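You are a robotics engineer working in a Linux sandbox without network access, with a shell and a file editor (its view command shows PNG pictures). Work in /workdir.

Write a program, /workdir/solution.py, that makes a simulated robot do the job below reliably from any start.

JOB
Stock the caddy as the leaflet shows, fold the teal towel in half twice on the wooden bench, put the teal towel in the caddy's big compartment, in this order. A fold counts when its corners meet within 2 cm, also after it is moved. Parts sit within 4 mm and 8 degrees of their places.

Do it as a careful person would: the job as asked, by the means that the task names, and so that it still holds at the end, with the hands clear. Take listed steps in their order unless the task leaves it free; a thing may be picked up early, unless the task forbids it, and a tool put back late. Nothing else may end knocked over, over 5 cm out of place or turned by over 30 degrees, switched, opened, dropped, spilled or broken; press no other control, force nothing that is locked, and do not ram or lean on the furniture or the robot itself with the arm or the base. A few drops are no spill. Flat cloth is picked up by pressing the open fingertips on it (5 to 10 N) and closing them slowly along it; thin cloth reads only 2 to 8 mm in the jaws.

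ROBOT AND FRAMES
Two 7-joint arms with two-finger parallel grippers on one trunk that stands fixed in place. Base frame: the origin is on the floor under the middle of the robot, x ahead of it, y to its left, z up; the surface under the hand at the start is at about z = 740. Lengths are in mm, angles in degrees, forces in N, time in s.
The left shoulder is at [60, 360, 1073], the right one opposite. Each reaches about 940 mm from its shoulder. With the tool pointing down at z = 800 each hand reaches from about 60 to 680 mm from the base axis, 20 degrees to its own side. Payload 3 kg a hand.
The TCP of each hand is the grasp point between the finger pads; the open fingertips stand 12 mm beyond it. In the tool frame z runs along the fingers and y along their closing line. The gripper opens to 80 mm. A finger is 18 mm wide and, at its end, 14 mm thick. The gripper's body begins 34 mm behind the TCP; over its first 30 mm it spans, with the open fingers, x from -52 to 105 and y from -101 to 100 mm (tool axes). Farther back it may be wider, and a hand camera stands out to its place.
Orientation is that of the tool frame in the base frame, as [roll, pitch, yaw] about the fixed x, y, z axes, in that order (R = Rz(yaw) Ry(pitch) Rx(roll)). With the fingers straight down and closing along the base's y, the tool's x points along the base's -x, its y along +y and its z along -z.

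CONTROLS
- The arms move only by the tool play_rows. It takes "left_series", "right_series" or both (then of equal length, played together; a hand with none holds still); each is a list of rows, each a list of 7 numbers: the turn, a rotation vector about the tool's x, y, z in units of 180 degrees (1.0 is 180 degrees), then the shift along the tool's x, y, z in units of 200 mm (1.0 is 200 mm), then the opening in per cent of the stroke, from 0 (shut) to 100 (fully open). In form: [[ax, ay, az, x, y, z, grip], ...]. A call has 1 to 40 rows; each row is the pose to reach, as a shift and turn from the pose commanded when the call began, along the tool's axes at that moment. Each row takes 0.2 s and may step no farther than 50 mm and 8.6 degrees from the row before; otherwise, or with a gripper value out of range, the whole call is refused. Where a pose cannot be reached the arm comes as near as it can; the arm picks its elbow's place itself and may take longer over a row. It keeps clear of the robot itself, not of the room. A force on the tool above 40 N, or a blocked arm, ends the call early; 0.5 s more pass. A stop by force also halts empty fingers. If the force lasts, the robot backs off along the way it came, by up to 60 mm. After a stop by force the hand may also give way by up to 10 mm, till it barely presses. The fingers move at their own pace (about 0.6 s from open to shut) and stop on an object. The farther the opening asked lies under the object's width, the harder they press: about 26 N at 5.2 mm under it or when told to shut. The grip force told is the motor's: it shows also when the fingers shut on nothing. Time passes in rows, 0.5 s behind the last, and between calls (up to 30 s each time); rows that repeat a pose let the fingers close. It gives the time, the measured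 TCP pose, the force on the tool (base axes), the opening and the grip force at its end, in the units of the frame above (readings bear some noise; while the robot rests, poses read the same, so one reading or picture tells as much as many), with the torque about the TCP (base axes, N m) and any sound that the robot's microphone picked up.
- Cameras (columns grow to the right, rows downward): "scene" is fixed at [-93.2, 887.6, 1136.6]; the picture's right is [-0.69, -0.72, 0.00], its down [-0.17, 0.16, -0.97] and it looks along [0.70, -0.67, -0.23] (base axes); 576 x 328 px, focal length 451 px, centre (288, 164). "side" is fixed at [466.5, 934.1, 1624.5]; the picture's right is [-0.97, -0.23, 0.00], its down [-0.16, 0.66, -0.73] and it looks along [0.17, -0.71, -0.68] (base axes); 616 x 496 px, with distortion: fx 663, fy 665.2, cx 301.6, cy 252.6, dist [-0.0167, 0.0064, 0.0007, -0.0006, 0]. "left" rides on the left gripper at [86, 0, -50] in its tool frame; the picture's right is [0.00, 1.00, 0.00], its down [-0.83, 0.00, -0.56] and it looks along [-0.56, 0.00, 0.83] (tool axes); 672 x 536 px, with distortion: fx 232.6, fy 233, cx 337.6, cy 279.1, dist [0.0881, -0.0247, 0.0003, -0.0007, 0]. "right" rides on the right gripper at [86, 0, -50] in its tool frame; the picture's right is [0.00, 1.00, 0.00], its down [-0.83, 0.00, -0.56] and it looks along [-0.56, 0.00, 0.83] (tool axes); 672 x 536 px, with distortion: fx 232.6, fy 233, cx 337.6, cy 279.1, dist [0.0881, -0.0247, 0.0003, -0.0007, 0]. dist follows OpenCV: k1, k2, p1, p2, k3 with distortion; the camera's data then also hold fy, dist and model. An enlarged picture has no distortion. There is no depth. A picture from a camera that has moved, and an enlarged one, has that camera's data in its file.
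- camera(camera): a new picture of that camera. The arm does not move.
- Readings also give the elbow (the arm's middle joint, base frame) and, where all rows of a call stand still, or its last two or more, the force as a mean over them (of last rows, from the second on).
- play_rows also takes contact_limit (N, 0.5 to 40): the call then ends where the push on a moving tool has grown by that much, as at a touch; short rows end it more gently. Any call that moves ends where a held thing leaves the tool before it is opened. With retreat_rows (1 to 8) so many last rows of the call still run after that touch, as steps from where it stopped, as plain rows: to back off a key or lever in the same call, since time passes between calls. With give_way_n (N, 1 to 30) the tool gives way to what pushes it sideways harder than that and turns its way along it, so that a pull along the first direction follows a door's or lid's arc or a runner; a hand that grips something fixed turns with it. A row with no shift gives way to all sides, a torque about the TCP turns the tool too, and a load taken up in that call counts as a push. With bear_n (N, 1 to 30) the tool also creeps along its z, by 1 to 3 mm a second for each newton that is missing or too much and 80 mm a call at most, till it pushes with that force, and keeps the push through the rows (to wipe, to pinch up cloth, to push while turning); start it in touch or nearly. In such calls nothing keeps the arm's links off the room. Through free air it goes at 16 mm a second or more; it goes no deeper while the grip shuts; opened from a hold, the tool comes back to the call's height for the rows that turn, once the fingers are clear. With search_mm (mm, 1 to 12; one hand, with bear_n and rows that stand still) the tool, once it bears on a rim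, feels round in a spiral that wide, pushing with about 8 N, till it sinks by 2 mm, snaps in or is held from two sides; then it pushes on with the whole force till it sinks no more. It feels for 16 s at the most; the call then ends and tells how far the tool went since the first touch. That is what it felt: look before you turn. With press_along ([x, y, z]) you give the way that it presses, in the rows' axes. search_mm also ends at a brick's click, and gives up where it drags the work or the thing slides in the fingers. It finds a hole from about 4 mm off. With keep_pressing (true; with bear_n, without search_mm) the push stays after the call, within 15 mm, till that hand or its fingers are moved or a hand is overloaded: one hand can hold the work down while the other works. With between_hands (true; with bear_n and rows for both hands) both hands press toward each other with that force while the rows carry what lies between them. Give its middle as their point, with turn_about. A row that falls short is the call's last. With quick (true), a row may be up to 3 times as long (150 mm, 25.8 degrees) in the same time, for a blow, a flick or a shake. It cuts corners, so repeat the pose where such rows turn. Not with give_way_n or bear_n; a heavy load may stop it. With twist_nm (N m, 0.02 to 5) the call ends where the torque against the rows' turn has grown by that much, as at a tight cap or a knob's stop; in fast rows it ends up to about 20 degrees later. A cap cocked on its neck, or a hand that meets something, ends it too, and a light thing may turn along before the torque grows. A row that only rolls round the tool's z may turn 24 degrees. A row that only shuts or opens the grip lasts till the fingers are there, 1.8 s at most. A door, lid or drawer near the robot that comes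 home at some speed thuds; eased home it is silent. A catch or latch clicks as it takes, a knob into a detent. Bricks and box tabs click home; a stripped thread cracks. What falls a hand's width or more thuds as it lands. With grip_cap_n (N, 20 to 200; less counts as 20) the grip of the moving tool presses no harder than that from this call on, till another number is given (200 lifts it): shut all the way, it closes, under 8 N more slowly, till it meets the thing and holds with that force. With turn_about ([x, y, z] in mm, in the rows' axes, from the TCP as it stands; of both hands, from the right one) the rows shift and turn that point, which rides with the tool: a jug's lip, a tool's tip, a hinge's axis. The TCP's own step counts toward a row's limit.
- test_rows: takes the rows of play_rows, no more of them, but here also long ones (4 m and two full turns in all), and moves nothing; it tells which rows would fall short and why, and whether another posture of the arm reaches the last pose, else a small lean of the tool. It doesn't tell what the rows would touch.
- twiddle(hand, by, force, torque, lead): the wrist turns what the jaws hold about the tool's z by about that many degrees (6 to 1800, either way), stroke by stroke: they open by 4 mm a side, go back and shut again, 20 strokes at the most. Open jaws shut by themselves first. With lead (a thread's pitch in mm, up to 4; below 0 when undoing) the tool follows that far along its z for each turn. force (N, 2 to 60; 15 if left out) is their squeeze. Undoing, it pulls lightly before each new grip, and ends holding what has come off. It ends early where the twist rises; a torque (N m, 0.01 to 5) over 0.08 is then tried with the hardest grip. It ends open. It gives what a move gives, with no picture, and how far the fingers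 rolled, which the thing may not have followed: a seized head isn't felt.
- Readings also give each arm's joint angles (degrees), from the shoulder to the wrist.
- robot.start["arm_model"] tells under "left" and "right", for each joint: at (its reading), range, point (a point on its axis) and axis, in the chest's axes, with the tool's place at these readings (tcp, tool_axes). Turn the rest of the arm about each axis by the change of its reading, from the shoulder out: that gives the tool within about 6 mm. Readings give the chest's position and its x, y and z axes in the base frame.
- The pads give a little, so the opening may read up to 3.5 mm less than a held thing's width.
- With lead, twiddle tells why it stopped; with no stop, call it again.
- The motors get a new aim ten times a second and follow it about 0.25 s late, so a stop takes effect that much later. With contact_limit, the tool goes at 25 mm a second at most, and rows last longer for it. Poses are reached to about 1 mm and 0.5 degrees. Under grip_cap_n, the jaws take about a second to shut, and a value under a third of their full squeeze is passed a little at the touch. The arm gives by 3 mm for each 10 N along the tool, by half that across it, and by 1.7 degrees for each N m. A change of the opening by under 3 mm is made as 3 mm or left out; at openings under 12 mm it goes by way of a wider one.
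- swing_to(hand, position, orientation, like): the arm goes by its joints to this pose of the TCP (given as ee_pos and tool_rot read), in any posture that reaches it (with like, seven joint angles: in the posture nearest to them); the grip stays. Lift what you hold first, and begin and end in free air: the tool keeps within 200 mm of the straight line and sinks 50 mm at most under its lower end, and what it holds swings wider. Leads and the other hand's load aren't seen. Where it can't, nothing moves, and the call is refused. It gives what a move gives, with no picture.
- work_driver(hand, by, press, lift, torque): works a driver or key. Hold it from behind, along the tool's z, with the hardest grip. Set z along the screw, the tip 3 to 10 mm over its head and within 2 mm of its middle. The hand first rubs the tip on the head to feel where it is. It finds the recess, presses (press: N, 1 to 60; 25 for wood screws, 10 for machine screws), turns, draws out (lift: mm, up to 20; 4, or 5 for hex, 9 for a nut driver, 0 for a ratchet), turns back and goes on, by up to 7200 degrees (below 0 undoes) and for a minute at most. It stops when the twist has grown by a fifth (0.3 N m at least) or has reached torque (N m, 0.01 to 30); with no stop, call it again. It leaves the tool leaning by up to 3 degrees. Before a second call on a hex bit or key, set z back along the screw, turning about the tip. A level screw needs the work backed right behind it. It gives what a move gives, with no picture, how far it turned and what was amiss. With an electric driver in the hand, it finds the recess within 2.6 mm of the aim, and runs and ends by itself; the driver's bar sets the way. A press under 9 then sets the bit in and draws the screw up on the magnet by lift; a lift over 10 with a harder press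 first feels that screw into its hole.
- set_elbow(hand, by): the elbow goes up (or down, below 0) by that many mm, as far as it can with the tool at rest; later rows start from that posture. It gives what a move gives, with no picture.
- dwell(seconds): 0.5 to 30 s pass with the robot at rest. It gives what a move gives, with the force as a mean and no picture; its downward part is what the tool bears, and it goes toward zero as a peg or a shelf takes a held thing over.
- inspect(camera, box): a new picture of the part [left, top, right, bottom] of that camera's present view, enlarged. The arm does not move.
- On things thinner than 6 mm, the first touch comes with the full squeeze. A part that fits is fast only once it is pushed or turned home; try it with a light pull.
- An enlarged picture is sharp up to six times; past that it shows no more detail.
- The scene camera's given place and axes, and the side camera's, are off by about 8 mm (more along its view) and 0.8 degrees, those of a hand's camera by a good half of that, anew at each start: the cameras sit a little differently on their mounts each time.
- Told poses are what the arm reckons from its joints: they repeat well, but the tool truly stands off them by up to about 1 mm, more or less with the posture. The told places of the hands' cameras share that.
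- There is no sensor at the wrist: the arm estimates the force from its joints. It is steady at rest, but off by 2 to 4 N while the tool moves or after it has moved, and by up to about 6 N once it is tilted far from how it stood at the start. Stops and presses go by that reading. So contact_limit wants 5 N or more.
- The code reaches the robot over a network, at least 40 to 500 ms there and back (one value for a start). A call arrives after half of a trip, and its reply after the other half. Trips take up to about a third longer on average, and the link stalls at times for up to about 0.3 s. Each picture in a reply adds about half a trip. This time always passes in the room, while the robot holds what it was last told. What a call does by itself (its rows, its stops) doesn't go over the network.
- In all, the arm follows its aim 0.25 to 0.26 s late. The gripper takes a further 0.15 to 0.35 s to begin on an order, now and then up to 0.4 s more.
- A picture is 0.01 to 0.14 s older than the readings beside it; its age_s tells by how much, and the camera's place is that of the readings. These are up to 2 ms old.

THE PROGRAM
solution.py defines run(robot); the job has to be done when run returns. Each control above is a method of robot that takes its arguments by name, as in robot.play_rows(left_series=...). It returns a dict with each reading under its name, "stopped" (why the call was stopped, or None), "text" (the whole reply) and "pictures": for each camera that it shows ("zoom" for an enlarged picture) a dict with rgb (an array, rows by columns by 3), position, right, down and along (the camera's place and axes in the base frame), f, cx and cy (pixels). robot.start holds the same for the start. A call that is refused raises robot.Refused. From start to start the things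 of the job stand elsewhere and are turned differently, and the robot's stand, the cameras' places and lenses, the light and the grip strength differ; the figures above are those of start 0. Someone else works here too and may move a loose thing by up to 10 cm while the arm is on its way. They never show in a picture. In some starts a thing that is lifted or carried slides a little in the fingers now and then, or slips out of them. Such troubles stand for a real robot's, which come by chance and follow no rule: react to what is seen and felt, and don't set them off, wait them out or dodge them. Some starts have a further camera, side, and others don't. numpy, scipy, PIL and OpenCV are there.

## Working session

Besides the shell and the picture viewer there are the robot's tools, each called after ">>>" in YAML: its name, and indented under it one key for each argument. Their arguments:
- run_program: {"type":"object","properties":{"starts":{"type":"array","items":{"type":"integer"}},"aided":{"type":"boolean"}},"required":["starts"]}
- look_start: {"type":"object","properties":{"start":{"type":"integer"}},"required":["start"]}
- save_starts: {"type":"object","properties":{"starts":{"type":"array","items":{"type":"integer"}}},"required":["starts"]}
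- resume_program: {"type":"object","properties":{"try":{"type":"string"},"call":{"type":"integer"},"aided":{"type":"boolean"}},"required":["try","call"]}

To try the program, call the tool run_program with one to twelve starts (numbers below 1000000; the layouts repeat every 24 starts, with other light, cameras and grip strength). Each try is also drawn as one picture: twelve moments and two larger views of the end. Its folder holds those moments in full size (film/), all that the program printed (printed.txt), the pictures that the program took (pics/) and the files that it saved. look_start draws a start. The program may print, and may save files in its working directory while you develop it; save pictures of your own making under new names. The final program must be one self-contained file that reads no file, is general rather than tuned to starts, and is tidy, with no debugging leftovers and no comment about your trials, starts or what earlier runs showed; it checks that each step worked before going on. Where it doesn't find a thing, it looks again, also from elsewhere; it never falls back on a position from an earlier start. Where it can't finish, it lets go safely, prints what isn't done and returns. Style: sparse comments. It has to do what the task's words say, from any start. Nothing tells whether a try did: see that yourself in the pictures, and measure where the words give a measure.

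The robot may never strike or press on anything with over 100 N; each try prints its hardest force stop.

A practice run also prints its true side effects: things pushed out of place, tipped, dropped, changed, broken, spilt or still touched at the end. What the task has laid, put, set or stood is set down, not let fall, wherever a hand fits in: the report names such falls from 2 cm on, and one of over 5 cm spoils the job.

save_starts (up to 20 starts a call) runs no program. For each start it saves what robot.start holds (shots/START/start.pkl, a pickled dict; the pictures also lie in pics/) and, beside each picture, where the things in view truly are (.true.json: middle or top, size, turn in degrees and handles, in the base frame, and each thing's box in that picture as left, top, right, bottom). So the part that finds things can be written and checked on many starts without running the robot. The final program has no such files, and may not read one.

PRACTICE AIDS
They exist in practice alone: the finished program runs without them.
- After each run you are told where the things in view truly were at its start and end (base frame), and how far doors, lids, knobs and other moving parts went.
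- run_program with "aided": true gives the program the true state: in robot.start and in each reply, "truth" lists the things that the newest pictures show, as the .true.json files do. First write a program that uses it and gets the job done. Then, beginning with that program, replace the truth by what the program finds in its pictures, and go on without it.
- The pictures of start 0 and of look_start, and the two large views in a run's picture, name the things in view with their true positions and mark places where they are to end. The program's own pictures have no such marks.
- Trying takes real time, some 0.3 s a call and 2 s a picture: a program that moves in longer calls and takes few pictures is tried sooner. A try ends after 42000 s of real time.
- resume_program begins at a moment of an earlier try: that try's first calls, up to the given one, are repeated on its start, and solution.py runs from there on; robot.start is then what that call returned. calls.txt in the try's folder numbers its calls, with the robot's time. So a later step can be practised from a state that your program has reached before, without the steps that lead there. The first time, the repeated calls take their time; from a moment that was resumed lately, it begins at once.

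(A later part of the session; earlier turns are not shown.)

```bash
cd /workdir && cat src/f_stock.py src/h_run.py dev.py q19.py build.sh
```

```text
# ---------------------------------------------------------------- stocking

LEAFLET_STEPS = (("red", "yellow", "green"), ("blue", "orange"), ("purple", "pink"))
OVER_ALL_Z = 912.0
OTHER = {LEFT: RIGHT, RIGHT: LEFT}


def tilts_for(part):
    if part.upright:
        return 0, 15, -15, 30, -30, 42, -42, 52, -52
    return (62,) if part.kind is BRUSH else (62, -62)


def in_tool(colour, tilt):
    """A part as it lies in the jaws, where this tilt of the hand stands it upright."""
    axis = tool(0, tilt)[2]
    return Part(colour, -KINDS[colour].held_at * axis, axis)


def placings(hand, room, part, foot):
    """Poses from which to let go of a part (told in the tool's axes) at its place, the best first."""
    cloud, found = room.cloud(part.colour), []
    tilt = np.degrees(np.arctan2(-part.axis[0], -part.axis[2]))
    for early in (0, 5, 10):
        poses = poses_at(hand, foot + early * UP, tilt, part.kind.opening, cloud, part.foot)
        found += [(score - early / 4 - abs(tilt) / 40, pose) for score, pose in poses]
        if poses and poses[0][0] > AMPLE - 4:
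            break
    return sorted(found, key=lambda f: -f[0])


def graspings(hand, room, part, tilt):
    p = part.point(part.kind.held_at)
    if part.upright:
        return poses_at(hand, p, tilt, part.kind.opening, room.cloud(part.colour))
    R = tool(heading(part.axis), tilt - 90) if tilt > 0 else tool(heading(-part.axis), tilt + 90)
    return [(AMPLE, To(p + 4.5 * UP, R))] * int(slack(hand, p, R) > 0)


def stocking_order(caddy):
    """The leaflet's steps; within a step, the farthest socket first."""
    return [c for step in LEAFLET_STEPS for c in sorted(step, key=lambda c: -dist(caddy.socket(c), SHOULDER[LEFT]))]


def outlook(room, caddy):
    """The merit of the hardest placing if the caddy stood there."""
    trial, worst = Room(room.corner, room.caddy), AMPLE
    trial.caddy, trial.parts = caddy, room.parts
    for colour in stocking_order(caddy):
        best, foot = -9.0, trial.seated(colour).foot
        hands = (LEFT,) if KINDS[colour] is BRUSH else (LEFT, RIGHT)
        for hand, tilt in [(h, t) for h in hands for t in tilts_for(room.parts[colour])]:
            if best < min(worst, 6):
                best = max([best] + [score for score, _ in placings(hand, trial, in_tool(colour, tilt), foot)[:1]])
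        worst = min(worst, best)
        trial.stocked.append(colour)
    return worst


def leeway(pose):
    return [To(pose.p - 8 * UP), To(pose.p + backing(pose.R)), To(pose.p + 60 * UP)]


def transfer(hands, room, hand, part, foot, failed, to_beat=-9):
    """The merit and the grasp of the best way to a place that the arm can go, or None."""
    options = []
    for tilt in tilts_for(part):
        places = placings(hand, room, in_tool(part.colour, tilt), foot)
        grasps = graspings(hand, room, part, tilt) if places else []
        cost = abs(tilt) / 15 + 4 * sum(abs(tilt - t) < 8 for t in failed)
        options += [(min(g + 2, p, 10) + (g + p) / 20 - cost, min(g + 2, p), grasp, place)
                    for g, grasp in grasps[:6:2] for p, place in places[:14] if min(g + 2, p) > to_beat]
    if options:
        make_way(hands, hand)
    height, refused = OVER_ALL_Z + part.kind.held_at, []
    for _, score, grasp, place in sorted(options, key=lambda o: -o[0]):
        if len(refused) > 25:
            break
        if grasp in refused or place in refused:
            continue
        there = route(hand, hands.now(hand), grasp, height)
        if not hands.can(hand, there):
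            refused.append(grasp)
        elif not hands.can(hand, there + route(hand, grasp, place, height) + leeway(place)):
            refused.append(place)
        else:
            note("transfer", hand, part.colour, score, "refused", len(refused), "grasp", yaw_and_tilt(hand, grasp.p, grasp.R), "place", yaw_and_tilt(hand, place.p, place.R), place.p[2] - foot[2] - part.kind.held_at)
            return score, grasp
    return None


def make_way(hands, hand):
    other = OTHER[hand]
    if dist(hands.p(other), PARKED[other].p) > 30:
        hands.travel(other, PARKED[other], 1020)


def find_caddy(hands, hand, near):
    for far, turn, tilt in ((330, 0, -15), (400, 30, 0), (400, -30, 0)):
        hands.travel(hand, viewpoint(hand, at(near, WALL_Z), far, turn, tilt, 1020), 1020)
        view = hands.look(hand)
        caddy = spot_caddy(view)
        if caddy is not None:
            caddy, clarity = caddy.fitted(view)
            if clarity > 1.5:
                return caddy
    raise Failed("the caddy is not to be seen")


def find_parts(hands, room, wanted):
    """Looks over the bench till these parts are found, and notes all loose ones on the way."""
    make_way(hands, LEFT)
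    missing = set(wanted)
    for offset, turn in (((70, 310), 0), ((90, 420), -30), ((40, 250), 40), ((0, 20), 0), ((-90, 170), -40), ((0, -230), 0)):
        hands.travel(LEFT, viewpoint(LEFT, at(room.caddy.xy + offset, 760), 350, turn, -15, 1000), 1000)
        hands.set_grip(LEFT, OPEN)
        view = hands.look(LEFT)
        for colour in set(KINDS) - set(room.stocked):
            part = spot_part(view, colour, room.caddy, room.plan)
            if part is not None:
                room.parts[colour] = part
                missing.discard(colour)
        if not missing:
            return
    raise Failed("not found: " + ", ".join(f"the {c} {KINDS[c].name}" for c in missing))


def pick(hands, hand, part, grasp):
    """Closes the fingers on a part; returns it as held, or None."""
    kind = part.kind
    hands.travel(hand, To(grasp.p + 80 * UP, grasp.R, kind.opening), OVER_ALL_Z + kind.held_at)
    view = hands.look(hand)
    seen, clarity = part.settled(view, 2.0)
    if kind is BRUSH:
        lower = Part(part.colour, part.foot + (part.foot - view.eye) * 0.06, part.axis)
        lower, sure = lower.settled(view, 2.0)
        note("lower", lower.foot, sure * 10)
        if sure > clarity + 0.15:
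            seen, clarity = lower, sure
    note("before grasp", seen.foot, seen.foot - part.foot, "clarity", clarity * 10, "like", seen.likeness(view) * 10)
    if clarity < 1.35 or seen.likeness(view) < (0.25 if clarity > 1.7 else 0.4):
        return None
    p = grasp.p + seen.point(kind.held_at) - part.point(kind.held_at)
    R = grasp.R if part.upright else about("z", heading(seen.axis) - heading(part.axis)) @ grasp.R
    hands.go(hand, To(p + 32 * UP, R), step=25)
    path = [To(p)] if part.upright else [To(p + 6 * UP), *[To(grip=kind.width + 1)] * 3, To(p)]
    hands.go(hand, *path, step=10, contact_limit=8)
    if hands.p(hand)[2] < p[2] + 7 and abs(hands.set_grip(hand, 0) - kind.width + 1) < 4:
        note("holds", hands.width(hand), hands.p(hand) - p)
        return Held(seen, hands.look(hand), hands.now(hand), hands.width(hand))
    note("MISSED", hands.width(hand), hands.p(hand) - p)
    let_go(hands, hand, kind)
    return None


def let_go(hands, hand, kind):
    hands.set_grip(hand, kind.opening)
    now = hands.now(hand)
    hands.go(hand, To(now.p + backing(now.R) * (now.R[2, 0] < 0)), step=12)
    hands.go(hand, To(hands.p(hand) + 70 * UP), step=20)


def holding(hands, hand, kind):
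    return hands.width(hand) > min(kind.width, 16) - 5


def hover(hands, room, hand, part, foot, height, shunned):
    """Brings the held part upright to a height over its place; returns how early it is to be let go, or None."""
    now = hands.now(hand)
    near = dist(part.foot[:2], foot[:2]) < 45
    options = [(score - near * turn_between(now.R, pose.R) / 9, pose)
               for score, pose in placings(hand, room, part.carried(now, TOOL), foot)
               if all(turn_between(pose.R, R) > 12 for R in shunned)]
    for _, place in sorted(options, key=lambda o: -o[0])[:12]:
        lowered = part.carried(now, place).foot[2] - foot[2]
        end = To(place.p + (height - lowered) * UP, place.R)
        short = near and turn_between(now.R, place.R) < 25
        path = [end] if short else route(hand, now, end, OVER_ALL_Z + part.kind.held_at)
        if hands.can(hand, path + leeway(place)):
            note("hover", yaw_and_tilt(hand, place.p, place.R), "early", lowered, "merit", _)
            return None if hands.go(hand, *path, step=15 if short else 36) else lowered
    return None


def lower(hands, hand, part, mouth, depth):
    """Lowers the held part's foot through a mouth; returns how deep it got and whether it met anything."""
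    p = hands.p(hand) + mouth - part.foot
    hands.go(hand, To(p + 10 * UP), step=10)
    met = hands.go(hand, To(p - depth * UP), step=5, contact_limit=7)
    note("sunk", p[2] - hands.p(hand)[2], "of", depth, hands.read[hand + "_ft_force"], hands.read[hand + "_joint angles"])
    return p[2] - hands.p(hand)[2], met


def put_in(hands, room, hand, held):
    """Lowers the held part into its socket; tells whether it is in."""
    colour, kind = held.part.colour, held.part.kind
    depth = SOCKETS[colour][2] - FLOOR_Z
    part, early, shunned, nudges = held.part.carried(TOOL, hands.now(hand)), None, [], [0, 0, 3, -3]
    for _ in range(8):
        if early is None:
            early = hover(hands, room, hand, part, room.seated(colour).foot, depth + 28, shunned)
        if early is None or not nudges or not holding(hands, hand, kind):
            return False
        view, now = hands.look(hand), hands.now(hand)
        part = held.follow(view)
        caddy = room.caddy.fitted(view)[0]
        mouth, sure = caddy.aim(view, colour, room.stocked)
        note("caddy", caddy.xy - room.caddy.xy, caddy.yaw - room.caddy.yaw, "aim", mouth - caddy.socket(colour), sure * 10, "miss", mouth - part.foot)
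        if sure < 1.6:
            room.caddy, early = find_caddy(hands, hand, room.caddy.xy), None
            part = part.carried(now, hands.now(hand))
            continue
        room.caddy = caddy
        if part.axis[2] < np.cos(np.radians(3)):
            early = hover(hands, room, hand, part, room.seated(colour).foot, depth + 28, shunned)
            part = part.carried(now, hands.now(hand))
            if early is None:
                return False
        mouth = at(mouth + nudges.pop(0) * np.cross(hands.R(hand)[:, 1], UP), FLOOR_Z + depth)
        sunk, met = lower(hands, hand, part, mouth, depth - early - 1)
        if sunk > max(depth - 19, 5.5) and holding(hands, hand, kind):
            part = held.follow(hands.look(hand), sunk)
            note("verify", part.point(sunk) - mouth)
            if dist(part.point(sunk)[:2], mouth[:2]) < 9:
                return True
        now = hands.now(hand)
        part = held.part.carried(TOOL, now)
        hands.go(hand, To(now.p + (sunk + 28) * UP), step=10)
        if not met and sunk < depth - early - 4:
            shunned.append(now.R)
            part, early = part.carried(now, hands.now(hand)), None
    return False


def put_down(hands, room, hand, held, foot):
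    """Stands the held part on a level place; tells whether it got there."""
    part = held.part.carried(TOOL, hands.now(hand))
    for height in (45, 25):
        if hover(hands, room, hand, part, foot, height, []) is None or not holding(hands, hand, part.kind):
            return False
        now = hands.now(hand)
        part = held.follow(hands.look(hand))
        if part.axis[2] > np.cos(np.radians(4)):
            break
    lower(hands, hand, part.carried(now, hands.now(hand)), foot, 4)
    return True


def in_place(view, room, colour):
    seated = room.seated(colour)
    seen, clarity = seated.settled(view, 1.0)
    note("in place?", colour, seen.foot - seated.foot, clarity * 10, seen.likeness(view) * 10)
    return seen.likeness(view) > 0.25 and dist(seen.foot, seated.foot) < (9 if seen.kind is BRUSH else 4)


def relay_spot(room):
    """The place in the big compartment that both hands reach most easily."""
    spots = [room.caddy.point(u, v, FLOOR_Z) for u in (-80, -35, 10) for v in (-75, -28, 15)]
    return min(spots, key=lambda p: max(dist(p, shoulder) for shoulder in SHOULDER.values()))


def choose_move(hands, room, part, failed):
    """Which hand takes the part where: (hand, grasp, a place on the way or None for the socket)."""
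    foot = room.seated(part.colour).foot
    left = transfer(hands, room, LEFT, part, foot, failed)
    to_beat = -2 if left is None else left[0] + 2
    if to_beat < 4 and part.upright:
        right = transfer(hands, room, RIGHT, part, foot, failed, to_beat)
        if right is not None:
            return RIGHT, right[1], None
        spot = relay_spot(room)
        if transfer(hands, room, RIGHT, Part(part.colour, spot), foot, failed, to_beat) is not None:
            relay = transfer(hands, room, LEFT, part, spot, failed)
            if relay is not None:
                return LEFT, relay[1], spot
    if left is None:
        raise Failed(f"no way to bring the {part.colour} {part.kind.name} to its socket")
    return LEFT, left[1], None


def put_back(hands, hand, kind, grasp):
    if not hands.go(hand, *route(hand, hands.now(hand), To(grasp.p + 25 * UP, grasp.R), OVER_ALL_Z + kind.held_at), step=30):
        hands.go(hand, To(grasp.p + 4 * UP * (kind is BRUSH)), step=5, contact_limit=6)
        let_go(hands, hand, kind)
    elif holding(hands, hand, kind):
        raise Failed(f"the {kind.name} can't be put back")


def seat(hands, room, colour):
    failed = []
    for _ in range(6):
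        part = room.parts[colour]
        hand, grasp, stop = choose_move(hands, room, part, failed)
        make_way(hands, hand)
        held = pick(hands, hand, part, grasp)
        grasp = hands.now(hand)
        if held is not None and stop is not None and put_down(hands, room, hand, held, stop):
            let_go(hands, hand, part.kind)
            room.parts[colour] = Part(colour, stop)
            continue
        if held is not None and stop is None and put_in(hands, room, hand, held):
            let_go(hands, hand, part.kind)
            hands.travel(hand, viewpoint(hand, room.caddy.socket(colour), 270, 0, -15), OVER_ALL_Z + 60)
            view = hands.look(hand)
            room.caddy = room.caddy.fitted(view)[0]
            if in_place(view, room, colour):
                room.stocked.append(colour)
                return note("STOCKED", colour, hands.read[hand + "_joint angles"])
        elif held is not None and holding(hands, hand, part.kind):
            failed.append(yaw_and_tilt(hand, grasp.p, grasp.R)[1])
            put_back(hands, hand, part.kind, grasp)
        make_way(hands, LEFT)
        room.caddy = find_caddy(hands, LEFT, room.caddy.xy)
        find_parts(hands, room, [colour])
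    raise Failed(f"the {colour} {KINDS[colour].name} is not in its socket")


def draw_caddy_near(hands, room):
    """Pulls the caddy a little toward the robot by its wall, where its far sockets are out of reach."""
    caddy = room.caddy
    outlooks = {pull: outlook(room, Caddy(caddy.xy - (pull, 0), caddy.yaw)) for pull in (0, 20, 36)}
    pull = min(p for p, score in outlooks.items() if score > min(max(outlooks.values()) - 1, 3))
    note("outlooks", list(outlooks.values()), "pull", pull)
    if not pull:
        return
    holds = [(caddy.point(-143.7, v, 766), 90) for v in (-80, -28, 25)] + [(caddy.point(u, -133.6, 766), 0) for u in (-90, -35, 20)]
    holds += [(caddy.point(73.6, -28, 766), 90)]
    poses = [To(p, tool(caddy.yaw + way + flip, tilt), 18) for p, way in holds for flip in (0, 180) for tilt in (0, 15, -15, -30, -42)]
    cloud = room.cloud()
    for pose in sorted(poses, key=lambda w: -merit(LEFT, w.p, w.R, 18, cloud) - 2 * -w.R[2, 2])[:8]:
        end = To(pose.p - (pull, 0, 0))
        if merit(LEFT, pose.p, pose.R, 18, cloud) > 0 and hands.can(LEFT, route(LEFT, hands.now(LEFT), pose, CLEAR_Z) + [end]):
            hands.travel(LEFT, To(pose.p + 60 * UP, pose.R, 18))
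            seen, clarity = caddy.fitted(hands.look(LEFT))
            if clarity > 1.5 and dist(seen.xy, caddy.xy) < 4 and not hands.go(LEFT, pose, step=10, contact_limit=8):
                hands.set_grip(LEFT, 0)
                hands.go(LEFT, end, To(), step=6)
                hands.set_grip(LEFT, 18)
            hands.go(LEFT, To(hands.p(LEFT) + 60 * UP), step=15)
            break
    room.caddy = find_caddy(hands, LEFT, caddy.xy)


def stock_caddy(hands, room):
    find_parts(hands, room, KINDS)
    draw_caddy_near(hands, room)
    for colour in stocking_order(room.caddy):
        seat(hands, room, colour)


def get_bearings(hands):
    """Finds the bench and the caddy, and trues both hand cameras on the caddy's sockets."""
    hands.move({RIGHT: [To((560, -380, 1080), tool(0, -10), OPEN)], LEFT: [To((600, 170, 1090), tool(0), OPEN)]})
    bench_view = hands.look(RIGHT)
    caddy = spot_caddy(hands.look(LEFT)) or find_caddy(hands, LEFT, (740, 50))
    for hand in (RIGHT, LEFT):
        make_way(hands, hand)
        for _ in range(3):
            views = []
            for turn, tilt, far in ((-55, -10, 280), (0, -15, 260), (55, -10, 280), (0, 15, 400)):
                hands.travel(hand, viewpoint(hand, caddy.point(15, 25, WALL_Z), far, turn, tilt))
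                views.append(hands.look(hand))
            hands.mount[hand], seen, miss = find_mount(views, caddy)
            note("mount", hands.mount[hand], miss * 100)
            if miss < 0.6:
                caddy = seen
                break
            hands.mount[hand] = np.zeros(6)
            caddy = find_caddy(hands, hand, caddy.xy)
        else:
            raise Failed("the caddy's sockets are not clearly seen")
    bench_view.remount(hands.mount[RIGHT])
    return Room(bench_corner(bench_view), caddy)


# ---------------------------------------------------------------- the job

def stand_down(hands, room):
    """Sets down whatever a hand still holds, and lifts both hands clear."""
    for hand in SHOULDER:
        if room is not None and hands.grip[hand] == 0 and hands.width(hand) > 0.8:
            over_bench = np.maximum(hands.p(hand)[:2], room.corner + 60)
            hands.go(hand, To(at(over_bench, hands.p(hand)[2])), step=20)
            hands.go(hand, To(at(over_bench, BENCH_Z + 20)), step=5, contact_limit=7)
            hands.set_grip(hand, min(hands.width(hand) + 16, OPEN))
        hands.rise(hand, 1000, step=25)


def run(robot):
    hands, room = Hands(robot), None
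    steps = [("the caddy is not stocked", stock_caddy), ("the towel is not folded and put away", fold_and_stow),
             ("the towel does not lie well in the big compartment", check_towel)]
    try:
        room = get_bearings(hands)
        while steps:
            steps[0][1](hands, room)
            steps.pop(0)
        print("Done: the caddy is stocked, and the towel lies folded in its big compartment.")
    except (Failed, robot.Refused) as reason:
        print(f"Not done: {'; '.join(text for text, _ in steps[:2])} ({reason}).")
    try:
        stand_down(hands, room)
    except robot.Refused as reason:
        print(f"The hands could not be lifted clear ({reason}).")


# ---------------------------------------------------------------- DEV ONLY
import time as _time
_LOG = open("log.txt", "w")
def _fmt(w):
    if isinstance(w, (np.ndarray, list, tuple)):
        try:
            a = np.array(w, float)
            return str(np.round(a, 1 if np.abs(a).max() < 100 else 0).tolist()).replace(".0,", ",").replace(".0]", "]").replace(" ", "")
        except Exception:
            return str(w)
    return "%.1f" % w if isinstance(w, (float, np.floating)) else str(w)
class Spy:
    me = None; origin = np.zeros(3)
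    def __init__(s, robot):
        s._r = robot; s.start = robot.start; s.Refused = robot.Refused; s.n = 0; s.t = robot.start.get("t", 0)
        s.truth = {t["name"]: t for t in robot.start.get("truth", [])}; Spy.me = s
    def __getattr__(s, k):
        f = getattr(s._r, k)
        def call(**kw):
            r = f(**kw); s.n += 1; s.t = r.get("t", s.t)
            if k in ("camera", "inspect"):
                for t in r.get("truth", []):
                    s.truth[t["name"]] = t
                    if t["name"] == "teal towel" and DEV_TOWEL:
                        note("  TRUTH", kw["camera"], np.array(t["own_corners"]) - Spy.origin, "top", t["top_z"], "open", str(t["lies_open"]))
            return r
        return call
DEV_TOWEL = True
def note(*words):
    s = Spy.me
    print("%3d %5.1f" % (s.n, s.t) if s else "", *map(_fmt, words), file=_LOG, flush=True)

def dump(**kw):
    if not Spy.me.truth: return
    import pickle
    s = Spy.me; t = s.truth.get(kw["held"].colour + " " + kw["held"].kind.name); c = {"brush": 77, "bottle": 61, "jar": 24}[kw["held"].kind.name]; note("  TRUE tilt", t["tilt"], "err prior", (kw["held"].point(c) - t["centre"]) @ kw["now"].R, "fit", (kw["fine"].point(c) - t["centre"]) @ kw["now"].R, np.degrees(np.arccos(kw["fine"].axis[2])))
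    out = {k: ([vars(x) for x in v] if isinstance(v, list) else {a: b for a, b in vars(v).items() if a != "kind"} if hasattr(v, "__dict__") else v) for k, v in kw.items()}
    pickle.dump((out, t), open("jaws%03d.pkl" % s.n, "wb"))
_run = run
def run(robot):
    global DEV_TOWEL
    DEV_TOWEL = False
    robot = Spy(robot)
    _fs = fold_and_stow
    def fs(h, room):
        global DEV_TOWEL
        DEV_TOWEL = True; Spy.origin = np.r_[room.corner, 0]; note("STOCKING DONE"); _fs(h, room)
    globals()["fold_and_stow"] = fs
    _run(robot)
    if "teal towel" in robot.truth:
        cs = np.array(robot.truth["teal towel"]["own_corners"])
        note("GAPS", sorted(round(dist(cs[i], cs[j])) for i in range(4) for j in range(i)))
#!/bin/bash
# build.sh [probe.py] : src + dev + probe -> solution.py ; build.sh final : src only
if [ "$1" = final ]; then cat src/*.py > solution.py; else cat src/*.py dev.py $1 > solution.py; fi
python3 -m py_compile solution.py
```

```bash
cd /workdir && cat src/g_towel.py
```

```text
# ---------------------------------------------------------------- spreading the towel

FINGERTIP = 12.0
OVERHANG = 20.0
FRONT, SIDEWAYS = 180.0, -90.0


def survey(hands, room):
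    """The towel's outline, from above."""
    plan = Plan(room.corner - 80, room.corner + (560, 600))
    for offset, tilt in (((180, 180), -10), ((150, 330), 0), ((230, 100), 10)):
        hands.travel(RIGHT, To(at(room.corner + offset, 1026), tool(0, tilt), OPEN), 860)
        towel = towel_outline(hands.look(RIGHT), plan)
        if towel is not None:
            return towel
    raise Failed("the towel is not to be seen")


def lane(room):
    """The y of the spread towel's middle: clear of the bench's right edge and, as far as may be, of the caddy."""
    walls = np.vstack(room.caddy.walls())
    limit = walls[walls[:, 0] < room.corner[0] + 200, 1].min(initial=np.inf)
    return float(np.clip(limit - SIDE / 2 - 38, room.corner[1] + 150, max(room.corner[1] + 180, -410)))


def on_cloth(view, pose, opening, towel):
    """Whether the towel still lies round both fingertips."""
    teal = tealness(view.rgb)
    tip, ahead, aside = pose.p + FINGERTIP * pose.R[:, 2], unit(pose.R[:, 0] * (1, 1, 0)), pose.R[:, 1]
    offsets = [(-12, -12), (-12, 0), (-12, 12), (-12, 24), (0, 18), (0, 28), (12, 18), (12, 28), (24, 18)]
    for side in (1, -1):
        spots = [at(tip + side * max(opening / 2 + across, 0) * aside + along * ahead, BENCH_Z + 3) for across, along in offsets]
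        spots = [spot for spot in spots if towel.depth(spot) > 4]
        if len(spots) < 3 or (view.sample(teal, np.array([spots])) > 0.3).mean() < 0.7:
            return False
    return True


def drag(hands, room, towel, track, opening=76.0):
    """Presses both fingertips on the towel and slides them along a track of (xy, heading across the tips).

    Returns where the spot that was pressed lies now."""
    def poses(flip, tilt):
        turns = [tool(angle + flip, tilt) for _, angle in track]
        return [To(at(xy, BENCH_Z + 2 + abs(tilt) / 7) - FINGERTIP * R[:, 2], R) for (xy, _), R in zip(track, turns)]

    def worth(flip, tilt):
        yaws = [yaw_and_tilt(RIGHT, w.p, w.R)[0] for w in poses(flip, tilt)]
        if np.abs(np.diff(yaws) - np.diff([angle for _, angle in track])).max() > 90:
            return -99
        return min(10, *[merit(RIGHT, w.p, w.R, opening, cloud) for w in poses(flip, tilt)]) - abs(tilt) / 8 - abs(yaws[0]) / 90

    cloud = room.cloud()
    ways = sorted([(worth(flip, tilt), flip, tilt) for flip in (0, 180) for tilt in (0, 12, -12, 24, -24)], reverse=True)
    for score, flip, tilt in ways[:4]:
        first, *rest = poses(flip, tilt)
        above = To(first.p + 90 * UP, first.R, opening)
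        if score > -4 and hands.can(RIGHT, route(RIGHT, hands.now(RIGHT), above, CLEAR_Z) + [first] + rest):
            break
    else:
        note("NO DRAG", ways[:3])
        return track[0][0]
    hands.travel(RIGHT, above)
    hands.go(RIGHT, To(first.p + 6 * UP), step=22)
    press = dict(bear_n=7, press_along=[float(v) for v in -first.R[2]])
    hands.go(RIGHT, To(), To(), To(), **press)
    now = hands.now(RIGHT)
    pressed = on_cloth(hands.look(RIGHT), now, opening, towel)
    note("drag", score, yaw_and_tilt(RIGHT, first.p, first.R), [np.r_[xy - room.corner, a] for xy, a in (track[0], track[-1])], "z", now.p[2], pressed)
    if pressed:
        hands.go(RIGHT, *[To(at(w.p, now.p[2]), w.R) for w in rest], step=18, turn=6, **press)
    hands.rise(RIGHT, 830)
    return track[-1 if pressed else 0][0]


@dataclass
class Hold:
    """Where to press the towel; the rest of it lies toward `trail` and reaches so far."""
    spot: np.ndarray
    trail: float
    reach: float
    opening: float = 76.0

    def firm(self, towel, room):
        tips = [self.spot + side * (self.opening / 2 + 5) * toward(self.trail + 90) for side in (1, -1)]
        return all(towel.depth(tip) > 9 and (tip > room.corner + 12).all() for tip in tips)

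    def creases(self, towel, within):
        return int((np.linalg.norm(towel.creases - self.spot, axis=1) < within).sum())

    def edge(self):
        return min((SIDEWAYS, FRONT), key=lambda edge: abs(wrap(edge - self.trail)))


def comb(hands, room, towel, hold, edge):
    """Turns the towel, slides it till all but the pressed spot hangs over an edge of the bench, and draws it back."""
    turn, radius = wrap(edge - hold.trail), np.clip(dist(hold.spot, towel.middle), 50, 105)
    way = int(edge == SIDEWAYS)
    line = np.array([min(room.corner[0] + 205, 750), lane(room)])

    def inside(far):
        return np.where(np.arange(2) == way, room.corner + far, line), hold.trail + turn

    start = hold.spot + radius * toward(hold.trail)
    end = inside(np.clip((start - room.corner)[way] - 60, 30, 105))[0]
    shares = np.linspace(0, 1, 2 + int(abs(turn) / 30))
    track = [(start + (end - start) * k - radius * toward(hold.trail + turn * k), hold.trail + turn * k) for k in shares]
    back = min(hold.reach + 14, 305 if way else 815 - room.corner[0])
    return drag(hands, room, towel, track + [inside(29), inside(29), inside(back)], hold.opening)


def holds_on(towel):
    """Holds at the outline's corners and along it, each with the doubt that it is at the cloth's own hem."""
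    for corner in towel.corners():
        for inset, opening in ((58, 66), (56, 50), (52, 34), (46, 20)):
            doubt = max(1.5 - corner["score"], 0) * 8 + (66 - opening) / 3
            yield doubt, Hold(corner["tip"] + inset * corner["inward"], heading(corner["inward"]), 412 - inset, opening)
    for index in range(0, len(towel.points), 10):
        middle, way, bend = fit_line(towel.run(index, -50, 50))
        yield min(bend * 3, 20) + min(fit_line(towel.run(index, -130, 130))[2], 20), Hold(
            middle + 42 * leftward(way), heading(leftward(way)), SIDE - 20)


def comb_flaws(hands, room, towel, square, last):
    """Combs the towel from its smoothest corner or edge, though not from where it was held last."""
    flaws = np.vstack([square.bare, towel.creases, towel.middle]).mean(0) - towel.middle

    def cost(doubt, hold):
        lee = unit(flaws) @ toward(hold.trail) * (towel.area > 0.45 * SPREAD ** 2)
        again = sum(dist(hold.spot, spot) < 50 for spot in last)
        return doubt + hold.creases(towel, 30 + hold.opening / 2.5) * 0.7 + wrap(hold.edge() - hold.trail) ** 2 / 500 - 12 * lee + 45 * again

    holds = [(cost(doubt, hold), hold) for doubt, hold in holds_on(towel) if hold.firm(towel, room)]
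    score, hold = min(holds, key=lambda h: h[0], default=(0, Hold(towel.middle, SIDEWAYS, 200, 40)))
    note("hold", score, hold.reach, hold.opening)
    return comb(hands, room, towel, hold, hold.edge())


def comb_square(hands, room, towel, square, last):
    """Combs the towel from a far edge over the front of the bench, so that it ends square to it."""
    holds = [Hold(square.toward(side, SIDE / 2 - 45), square.yaw + side + 180, SIDE - 42) for side in (0, 90, -90)]
    holds = [hold for hold in holds if hold.firm(towel, room) and hold.creases(towel, 130) < 25]
    if not holds:
        return comb_flaws(hands, room, towel, square, last)
    hold = min(holds, key=lambda h: abs(wrap(FRONT - h.trail)) + 3 * h.creases(towel, 130) + 60 * sum(dist(h.spot, s) < 50 for s in last))
    return comb(hands, room, towel, hold, FRONT)


class Spreading:
    """Lays the towel flat, step by step, with its near hem a little over the bench's edge."""

    def __init__(self):
        self.last, self.clean = [], False

    def step(self, hands, room, towel):
        """Makes the next move; once none is needed, returns the near hem's corners, by hand."""
        square = Square(towel, room.corner)
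        corners = {hand: square.toward(angle, SPREAD / 2 ** 0.5) for hand, angle in ((LEFT, 135), (RIGHT, -135))}
        over = room.corner[0] - np.array([corners[LEFT][0], corners[RIGHT][0]])
        self.clean |= all(towel.depth(c + 16 * unit(square.middle - c)) > 0 for c in corners.values()) and over.max() < 15
        note("towel", square.middle - room.corner, square.yaw, "area", towel.area / SPREAD ** 2 * 100, "filled", square.filled * 100, "creases", len(towel.creases), over, self.clean)
        if square.filled < 0.86 or towel.area < 0.6 * SPREAD ** 2:
            self.last, self.clean = [comb_flaws(hands, room, towel, square, self.last)], False
        elif (not self.clean or square.filled < 0.95 or len(towel.creases) > 40 or abs(square.yaw) > 6
              or abs(square.middle[1] - lane(room)) > 30 or over.min() < -60):
            self.last, self.clean = [comb_square(hands, room, towel, square, self.last)], False
        elif np.abs(over - OVERHANG).max() > 6:
            spot, way = square.toward(180, 50), over.mean() - OVERHANG
            drag(hands, room, towel, [(spot, 0), (spot + (way + 2 * np.sign(way), 0), -square.yaw)])
        else:
            return corners
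        return None


# ---------------------------------------------------------------- folding

HEM_HOLD = {LEFT: tool(90, -30), RIGHT: tool(-90, -20)}
HEM_POSTURE = {LEFT: [110, 57, -58, 105, 100, 20, 70], RIGHT: [-8, -6, -15, 152, 76, 30, -6]}
SIDES = ((LEFT, 1), (RIGHT, -1))
CORNER_INSET, LEAN, HEM_Z = 22.0, 42.0, 744.0
# how far the lower fingertip stands off the bench's edge, its height, and the opening
SCOOP = ((32, 707, 80), (6, 707, 80), (6, 716, 80), (6, 724, 72), (5, 731, 62), (5, 736, 52), (4, 739, 42),
         (3, 741, 32), (2, 742, 22), (1, 743, 12), *[(0, HEM_Z, 0)] * 4)


def holding_hem(hold, xy, z, lean=LEAN, way=0.0, grip=0.0, back=0.0):
    """The pose with the lower fingertip at a point, closing across a hem and leaning toward the cloth, which lies toward `way`."""
    R = about("z", way) @ about("y", -lean) @ hold
    middle = at(xy, z) + grip / 2 * R[:, 1] * np.sign(R[2, 1])
    return To(middle - (FINGERTIP + 9 * abs(hold[2, 0]) + back) * R[:, 2], R, grip)


def before_hem(hold, spot, way=0.0):
    return holding_hem(hold, spot - 60 * toward(way), 870, 35, way, OPEN, 20)


def lies_as_before(hands, hand, room, towel):
    view, now = hands.look(hand), hands.now(hand)
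    for box in finger_boxes(OPEN):
        view.cover(now.p + (box[:3] + CUBE * (box[3:] + 3)) @ now.R.T)
    grid = Plan(towel.points.min(0) - 40, towel.points.max(0) + 40, 8).xy.reshape(-1, 2)
    depth, spots = np.array([towel.depth(p) for p in grid]), np.insert(grid, 2, BENCH_Z + 6, axis=1)
    telling = (grid > room.corner + 10).all(1) & (abs(abs(depth) - 24) < 12) & view.shows(spots) & (view.sample(view.clear, spots[None])[0] > 0)
    agrees = (view.sample(tealness(view.rgb), spots[None])[0] > 0.3) == (depth > 0)
    note("as before", hand, telling.sum(), agrees[telling].mean() * 100)
    return agrees[telling].sum() >= 0.7 * telling.sum()


def scoop(hands, room, towel, holds, spots, way):
    """Brings a finger up under a hem that stands over the bench's edge and closes on both its faces; tells whether it holds."""
    def poses(*steps):
        return {h: [holding_hem(holds[h], spots[h] - off * toward(way), z, LEAN, way, grip) for off, z, grip in steps] for h in spots}

    if not all(lies_as_before(hands, hand, room, towel) for hand in spots):
        return False
    stop = hands.move(poses((50, 740, OPEN))) or hands.move(poses(*SCOOP), step=14)
    note("held", [hands.width(h) for h in spots], *[hands.read[h + "_ft_force"] for h in spots])
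    if stop or not holding_cloth(hands, *spots):
        hands.move(poses((2, 742, 20), (5, 738, 40), (12, 730, 60), (30, 730, 70), (55, 745, OPEN)), step=10)
        hands.move({h: [before_hem(holds[h], spots[h], way)] for h in spots})
        return False
    return True


def holding_cloth(hands, *which):
    return all(0.8 < hands.width(hand) < 25 for hand in which)


def abreast(spots, z, lean=LEAN, grip=0.0):
    return {h: holding_hem(HEM_HOLD[h], spots[h], z, lean, 0, grip) for h in SHOULDER}


def together(hands, *ways, **options):
    return hands.move({h: [way[h] for way in ways] for h in SHOULDER}, **options)


def lower_hem(hands, room, middle):
    """Where the corners of the trailing hem lie on the bench, by hand; None if they are not seen."""
    plan = Plan((room.corner[0] - 50, middle - 220), (room.corner[0] + 125, middle + 220))
    corners = {}
    for hand, side in SIDES:
        part = towel_outline(hands.look(hand), plan)
        if part is None:
            return None
        guess = part.points[(part.points @ (-1, side)).argmax()]
        corner = part.corner_near(guess, 15)
        corners[hand] = guess if corner is None else corner
    note("hem", [c - room.corner for c in corners.values()])
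    lies_well = abs(dist(*corners.values()) - SIDE) < 14 and all(c[0] > room.corner[0] - 8 for c in corners.values())
    return corners if lies_well else None


def fold_once(hands, room, towel, corners):
    """Takes the near hem by both corners, trails the towel onto the bench and lays the hem back on the other."""
    edge = room.corner[0]
    spots = {h: np.array([edge + 1, corners[h][1] - side * (CORNER_INSET + 1.5)]) for h, side in SIDES}
    middle, half = (spots[LEFT][1] + spots[RIGHT][1]) / 2, SIDE / 2 - CORNER_INSET

    def both(x, z, lean, grip=0.0):
        way = abreast({h: (edge + x, middle + side * half) for h, side in SIDES}, z, lean, grip)
        return way if slack(LEFT, way[LEFT].p, way[LEFT].R) > 5 else both(x - 3, z, lean, grip)

    def trail(height):
        stop = together(hands, both(0, 1030, 22), both(-35, 1030, 22), both(-35, height, 22), step=30)
        if stop or together(hands, both(50, height, 28), both(168, 880, 42), both(145, 850, 30), step=20):
            return None
        return lower_hem(hands, room, middle)

    def lay_back(hem):
        along = unit(hem[LEFT] - hem[RIGHT])
        inward = -leftward(along)
        ends = {h: (hem[LEFT] + hem[RIGHT]) / 2 + side * half * along + (spots[h][0] - corners[h][0] + 6) * inward for h, side in SIDES}
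        note("ends", *[e - room.corner for e in ends.values()])

        def short_of(far, z, lean=LEAN, grip=0.0):
            return abreast({h: ends[h] + far * inward for h in ends}, z, lean, grip)

        together(hands, short_of(55, 815, 34), short_of(16, 780, 40), short_of(0, 757), step=15)
        together(hands, *[short_of(0, z, LEAN, grip) for z, grip in ((759, 14), (761, 24), (760, 34), (758, 34))])
        together(hands, short_of(-30, 760, LEAN, 34), short_of(-45, 790, LEAN, 34), short_of(-70, 900, 30, 34), step=14)

    for hand in (RIGHT, LEFT):
        hands.swing(hand, both(-35, ALOFT_Z, 22, OPEN)[hand], HEM_POSTURE[hand])
    ready = not hands.move({h: [before_hem(HEM_HOLD[h], spots[h])] for h in spots})
    if ready and scoop(hands, room, towel, HEM_HOLD, spots, 0):
        together(hands, both(0, 790, 36), both(0, 900, 28), step=30)
        for height in (1006, 1011, 1002):
            hem = trail(height) if holding_cloth(hands, LEFT, RIGHT) else None
            if hem is not None and holding_cloth(hands, LEFT, RIGHT):
                lay_back(hem)
                break
        else:
            together(hands, both(150, 900, 30), both(150, 765, 30), *[both(150, 765, 30, 30)] * 3, both(0, 900, 30, 30), step=20)
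    hands.go(LEFT, To(hands.p(LEFT) + (-40, 60, 90)))
    hands.park(LEFT)


def lined_up(hands, room, towel, box, size, anchor, place, across=0):
    """Whether the folded towel lies square to the bench with the middle of one side at a place; if not, slides it there."""
    way = place - box.point(*anchor)
    note("box", box.middle - room.corner, box.yaw, box.size, box.filled * 100, "way", way)
    if abs(box.yaw) < 2.5 and abs(way @ anchor) < 4 and dist(way, 0) < 15:
        return True
    spot = box.point(*anchor) - about("z", box.yaw)[:2, :2] @ (size * anchor / 2)
    drag(hands, room, towel, [(spot, across + box.yaw), (np.array(place) - size * anchor / 2 + unit(way), across)])
    return False


def fold_again(hands, room, towel, box, size):
    """Takes the strip's right end, which stands over the bench's edge, and carries it over to the left end."""
    hold, left_end = tool(-90), box.point(-0.12, 1)
    start = np.array([box.point(-0.12, -1)[0], room.corner[1] + 1])
    end = left_end - (start[1] - left_end[1] + size[1] + 15) * toward(box.yaw + 90)

    def arc_at(share, z, lean):
        return holding_hem(hold, start + (end - start) * share, z, lean, 90)

    hands.go(RIGHT, before_hem(hold, start, 90))
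    if scoop(hands, room, towel, {RIGHT: hold}, {RIGHT: start}, 90):
        hands.go(RIGHT, arc_at(0.03, 775, 38), arc_at(0.2, 830, 25), arc_at(0.5, 855, 0), arc_at(0.72, 835, -15), step=20)
        hands.go(RIGHT, arc_at(0.92, 790, -18), arc_at(1, 757, -18), step=15)
        hands.set_grip(RIGHT, 56)
        hands.go(RIGHT, To(hands.p(RIGHT) + (0, 10, 50)), step=15)
    hands.rise(RIGHT, 950)


# ---------------------------------------------------------------- putting the towel away

PACKET_TILTS = (0, 15, -18, -35)
PACKET_WAY = {LEFT: 0, RIGHT: 90}
PACKET, PACKET_OPENING = 150.0, 30.0


def layings(hand, tilt, room):
    """Paths that trail the hanging towel over a wall, which sweeps its layers one way, into the big compartment.

    They come with their merits, the best first; the last pose is for the open hand."""
    middle, cloud, found = room.caddy.compartment(), room.cloud(), []
    for (side, outside), askew, flipped in product(((0, 214), (180, 150)), (0, 12, -12), (0, 1)):
        way, hold = room.caddy.yaw + side + askew, tool(180 * flipped - 90, tilt)

        def pose(far, z, lean):
            return holding_hem(hold, middle + far * toward(way), z, lean, way)

        def worth(*poses):
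            return min(10, *[merit(hand, w.p, w.R, PACKET_OPENING, cloud) for w in poses])

        first = max((15, 30, 0, 45), key=lambda lean: worth(pose(outside, 879, lean)) - abs(lean - 20) / 20)
        if worth(pose(outside, 879, first)) < 1:
            continue
        paths = []
        for last, high in product((20, 8, 32), (0, 15, 30, 45)):
            end = -46 + high / 3
            stops = ((outside, 915), (outside, 879), (95, 872), (20, 826 + high / 2), (end, 768 + high), (end - 18, 780 + high))
            path = [pose(far, z, first + (last - first) * share) for (far, z), share in zip(stops, (0, 0, 0.3, 0.7, 1, 1))]
            score = worth(*path[-2:])
            if score > 1:
                paths.append((min(score, worth(*path[:-2])) - high / 8 - abs(last - 22) / 12, path))
        score, path = max(paths, key=lambda p: p[0], default=(-99, None))
        if score > -6:
            found.append((score - abs(askew) / 6 - 20 * flipped - 2 * (path[0].p[0] < room.corner[0] + 20), path))
    return sorted(found, key=lambda f: -f[0])


def carryings(hand, start, end):
    """Routes over the stocked caddy; in some the hand stands upright while it turns."""
    for height in (1085, 1050):
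        yield route(hand, start, end, height)
        a, b = (To(at(start.p + (end.p - start.p) * share, height), tool(yaw_and_tilt(hand, w.p, w.R)[0]))
                for share, w in ((0.3, start), (0.6, end)))
        yield route(hand, start, a, height) + route(hand, a, b, height) + route(hand, b, end, height)


def way_on(hands, hand, before, laying):
    """A route from the end of one path to the start of another, such that the arm can go all three; or None."""
    return next((way for way in carryings(hand, before[-1], laying[0]) if hands.can(hand, before + way + laying)), None)


def spine_spot(hand, room):
    """Where the folded towel's spine is to stand over the bench's edge for this hand."""
    return np.array([room.corner[0] + 1, lane(room) + 70]) if hand == LEFT else room.corner + (115, 1)


def ways_into_caddy(hand, room):
    """A hand's ways to lay the towel into the caddy, as (merit, tilt, path), the best first."""
    found = []
    for tilt in PACKET_TILTS:
        taking = holding_hem(tool(-90, tilt), spine_spot(hand, room), HEM_Z, LEAN, PACKET_WAY[hand])
        ease = posture(hand, taking.p, taking.R)[0]
        if ease > 3:
            found += [(score + min(ease, 8) / 4 - abs(tilt) / 20, tilt, path) for score, path in layings(hand, tilt, room)[:4]]
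    note("ways", hand, sorted([f[0] for f in found])[::-1][:5])
    return sorted(found, key=lambda f: -f[0])


def plan_stowing(hands, hand, room, spot):
    """The hand's tilt and the paths that lift, carry and lay the towel, or None."""
    way = PACKET_WAY[hand]
    for score, tilt, laying in ways_into_caddy(hand, room):
        hold = tool(-90, tilt)
        taking = route(hand, hands.now(hand), before_hem(hold, spot, way), ALOFT_Z)
        taking += [holding_hem(hold, spot - off * toward(way), z, LEAN, way, grip) for off, z, grip in (*SCOOP[:2], SCOOP[-1])]
        lifting = [holding_hem(hold, spot + far * toward(way), z, lean, way) for far, z, lean in ((25, 790, 32), (60, 860, 20), (65, 910, 15))]
        carrying = way_on(hands, hand, taking + lifting, laying)
        if carrying is not None:
            note("stow", hand, tilt, score, laying[-2].p, wrap(heading(laying[0].p - laying[-1].p) - room.caddy.yaw), laying[0].R[2, 1], laying[-1].R[2, 1])
            return tilt, lifting, carrying, laying
    return None


def caddy_in_sight(hands, hand, room):
    view = hands.look(hand)
    caddy, clarity = room.caddy.fitted(view)
    if clarity < 1.5:
        caddy, clarity = (spot_caddy(view) or caddy).fitted(view)
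    note("over caddy", caddy.xy - room.caddy.xy, clarity * 10, hands.width(hand))
    return caddy if clarity > 1.5 else room.caddy


def put_away(hands, hand, room, towel, spot, plan):
    """Takes the folded towel by its spine and lays it into the big compartment; tells whether it got there."""
    tilt, lifting, carrying, laying = plan
    hold, way = tool(-90, tilt), PACKET_WAY[hand]
    hands.travel(hand, before_hem(hold, spot, way), ALOFT_Z)
    if not scoop(hands, room, towel, {hand: hold}, {hand: spot}, way):
        return False
    stop = hands.go(hand, *lifting, step=20) or not holding_cloth(hands, hand) or hands.go(hand, *carrying[:-1], step=25, turn=5)
    if not stop:
        planned, room.caddy = room.caddy, caddy_in_sight(hands, hand, room)
        if dist(planned.xy, room.caddy.xy) > 8 or abs(wrap(planned.yaw - room.caddy.yaw)) > 4:
            ways = ((way_on(hands, hand, [hands.now(hand)], path), path) for _, path in layings(hand, tilt, room))
            laying = next((way + path for way, path in ways if way), None)
            if laying is None:
                raise Failed("the caddy has been moved out of reach")
        stop = hands.go(hand, *laying[:-4], step=20, turn=5) or hands.go(hand, *laying[-4:-1], step=10)
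    hands.look(hand)
    laid = not stop and holding_cloth(hands, hand)
    hands.set_grip(hand, PACKET_OPENING)
    if laid:
        hands.go(hand, To(laying[-1].p), To(laying[-1].p + 40 * UP), step=8)
    hands.rise(hand, ALOFT_Z)
    return laid


class Stowing:
    """Brings the folded towel's spine over the edge from which a hand can take it to the caddy, and has it carried there."""

    def __init__(self, room):
        self.way = PACKET_WAY[RIGHT]
        merits = {hand: max([w[0] for w in ways_into_caddy(hand, room)], default=-99) for hand in SHOULDER}
        self.choice = sorted(merits, key=lambda hand: -merits[hand] - 1.5 * (hand == RIGHT))

    def step(self, hands, room, towel, box):
        """Makes the next move; tells whether the towel is in the caddy."""
        if not self.choice:
            raise Failed("no way to lay the towel into the caddy")
        hand = self.choice[0]
        way, spot = PACKET_WAY[hand], spine_spot(hand, room)
        inward = np.round(toward(way))
        if way != self.way:
            end = spot + 75 * inward
            if drag(hands, room, towel, [(box.middle, self.way + box.yaw), (box.middle, way), (end, way)]) is end:
                self.way = way
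        elif lined_up(hands, room, towel, box, box.size, inward, spot + (PACKET - OVERHANG - 3) * inward, way):
            spot = np.where(inward, spot, box.point(*-inward))
            room.caddy = find_caddy(hands, RIGHT, room.caddy.xy)
            make_way(hands, hand)
            plan = plan_stowing(hands, hand, room, spot)
            if plan is not None:
                return put_away(hands, hand, room, towel, spot, plan)
            self.choice.pop(0)
        return False


def fold_and_stow(hands, room):
    """Looks at the towel and makes the move that its shape calls for, till it is carried to the caddy."""
    spreading, made, sizes, stowing = Spreading(), 0, {}, None
    for _ in range(45):
        make_way(hands, RIGHT)
        towel = survey(hands, room)
        box = Box(towel)
        folds = box.folds() if box.folds() <= made else 0
        size = sizes.setdefault(folds, box.size)
        if folds == 0:
            corners = spreading.step(hands, room, towel)
            if corners is not None:
                note("SPREAD")
                fold_once(hands, room, towel, corners)
                made, sizes = 1, {}
                note("FOLD1")
        elif folds == 1:
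            if lined_up(hands, room, towel, box, size, (0, 1), room.corner + (115, size[1] - OVERHANG - 2)):
                fold_again(hands, room, towel, box, size)
                made, stowing = 2, None
                note("FOLD2")
        else:
            stowing = stowing or Stowing(room)
            if stowing.step(hands, room, towel, box):
                return
    raise Failed("the towel does not fold neatly")


def check_towel(hands, room):
    middle = room.caddy.compartment()
    make_way(hands, LEFT)
    hands.travel(LEFT, viewpoint(LEFT, at(middle, FLOOR_Z), 300, 0, -25, 1000), 1000)
    view = hands.look(LEFT)
    plan = Plan(middle - 260, middle + 260, 2.0)
    line = plan.outline(plan.draw(view, tealness(view.rgb), FLOOR_Z + 10) > 0.4)
    if line is None:
        raise Failed("it is not to be seen there")
    inside = (line - middle) @ about("z", room.caddy.yaw)[:2, :2]
    note("in compartment", inside.min(0), inside.max(0), Box(Outline(line)).size, Outline(line).area / SPREAD ** 2 * 100)
    if np.abs(inside).max() > 118:
        raise Failed("it reaches over the wall")
```

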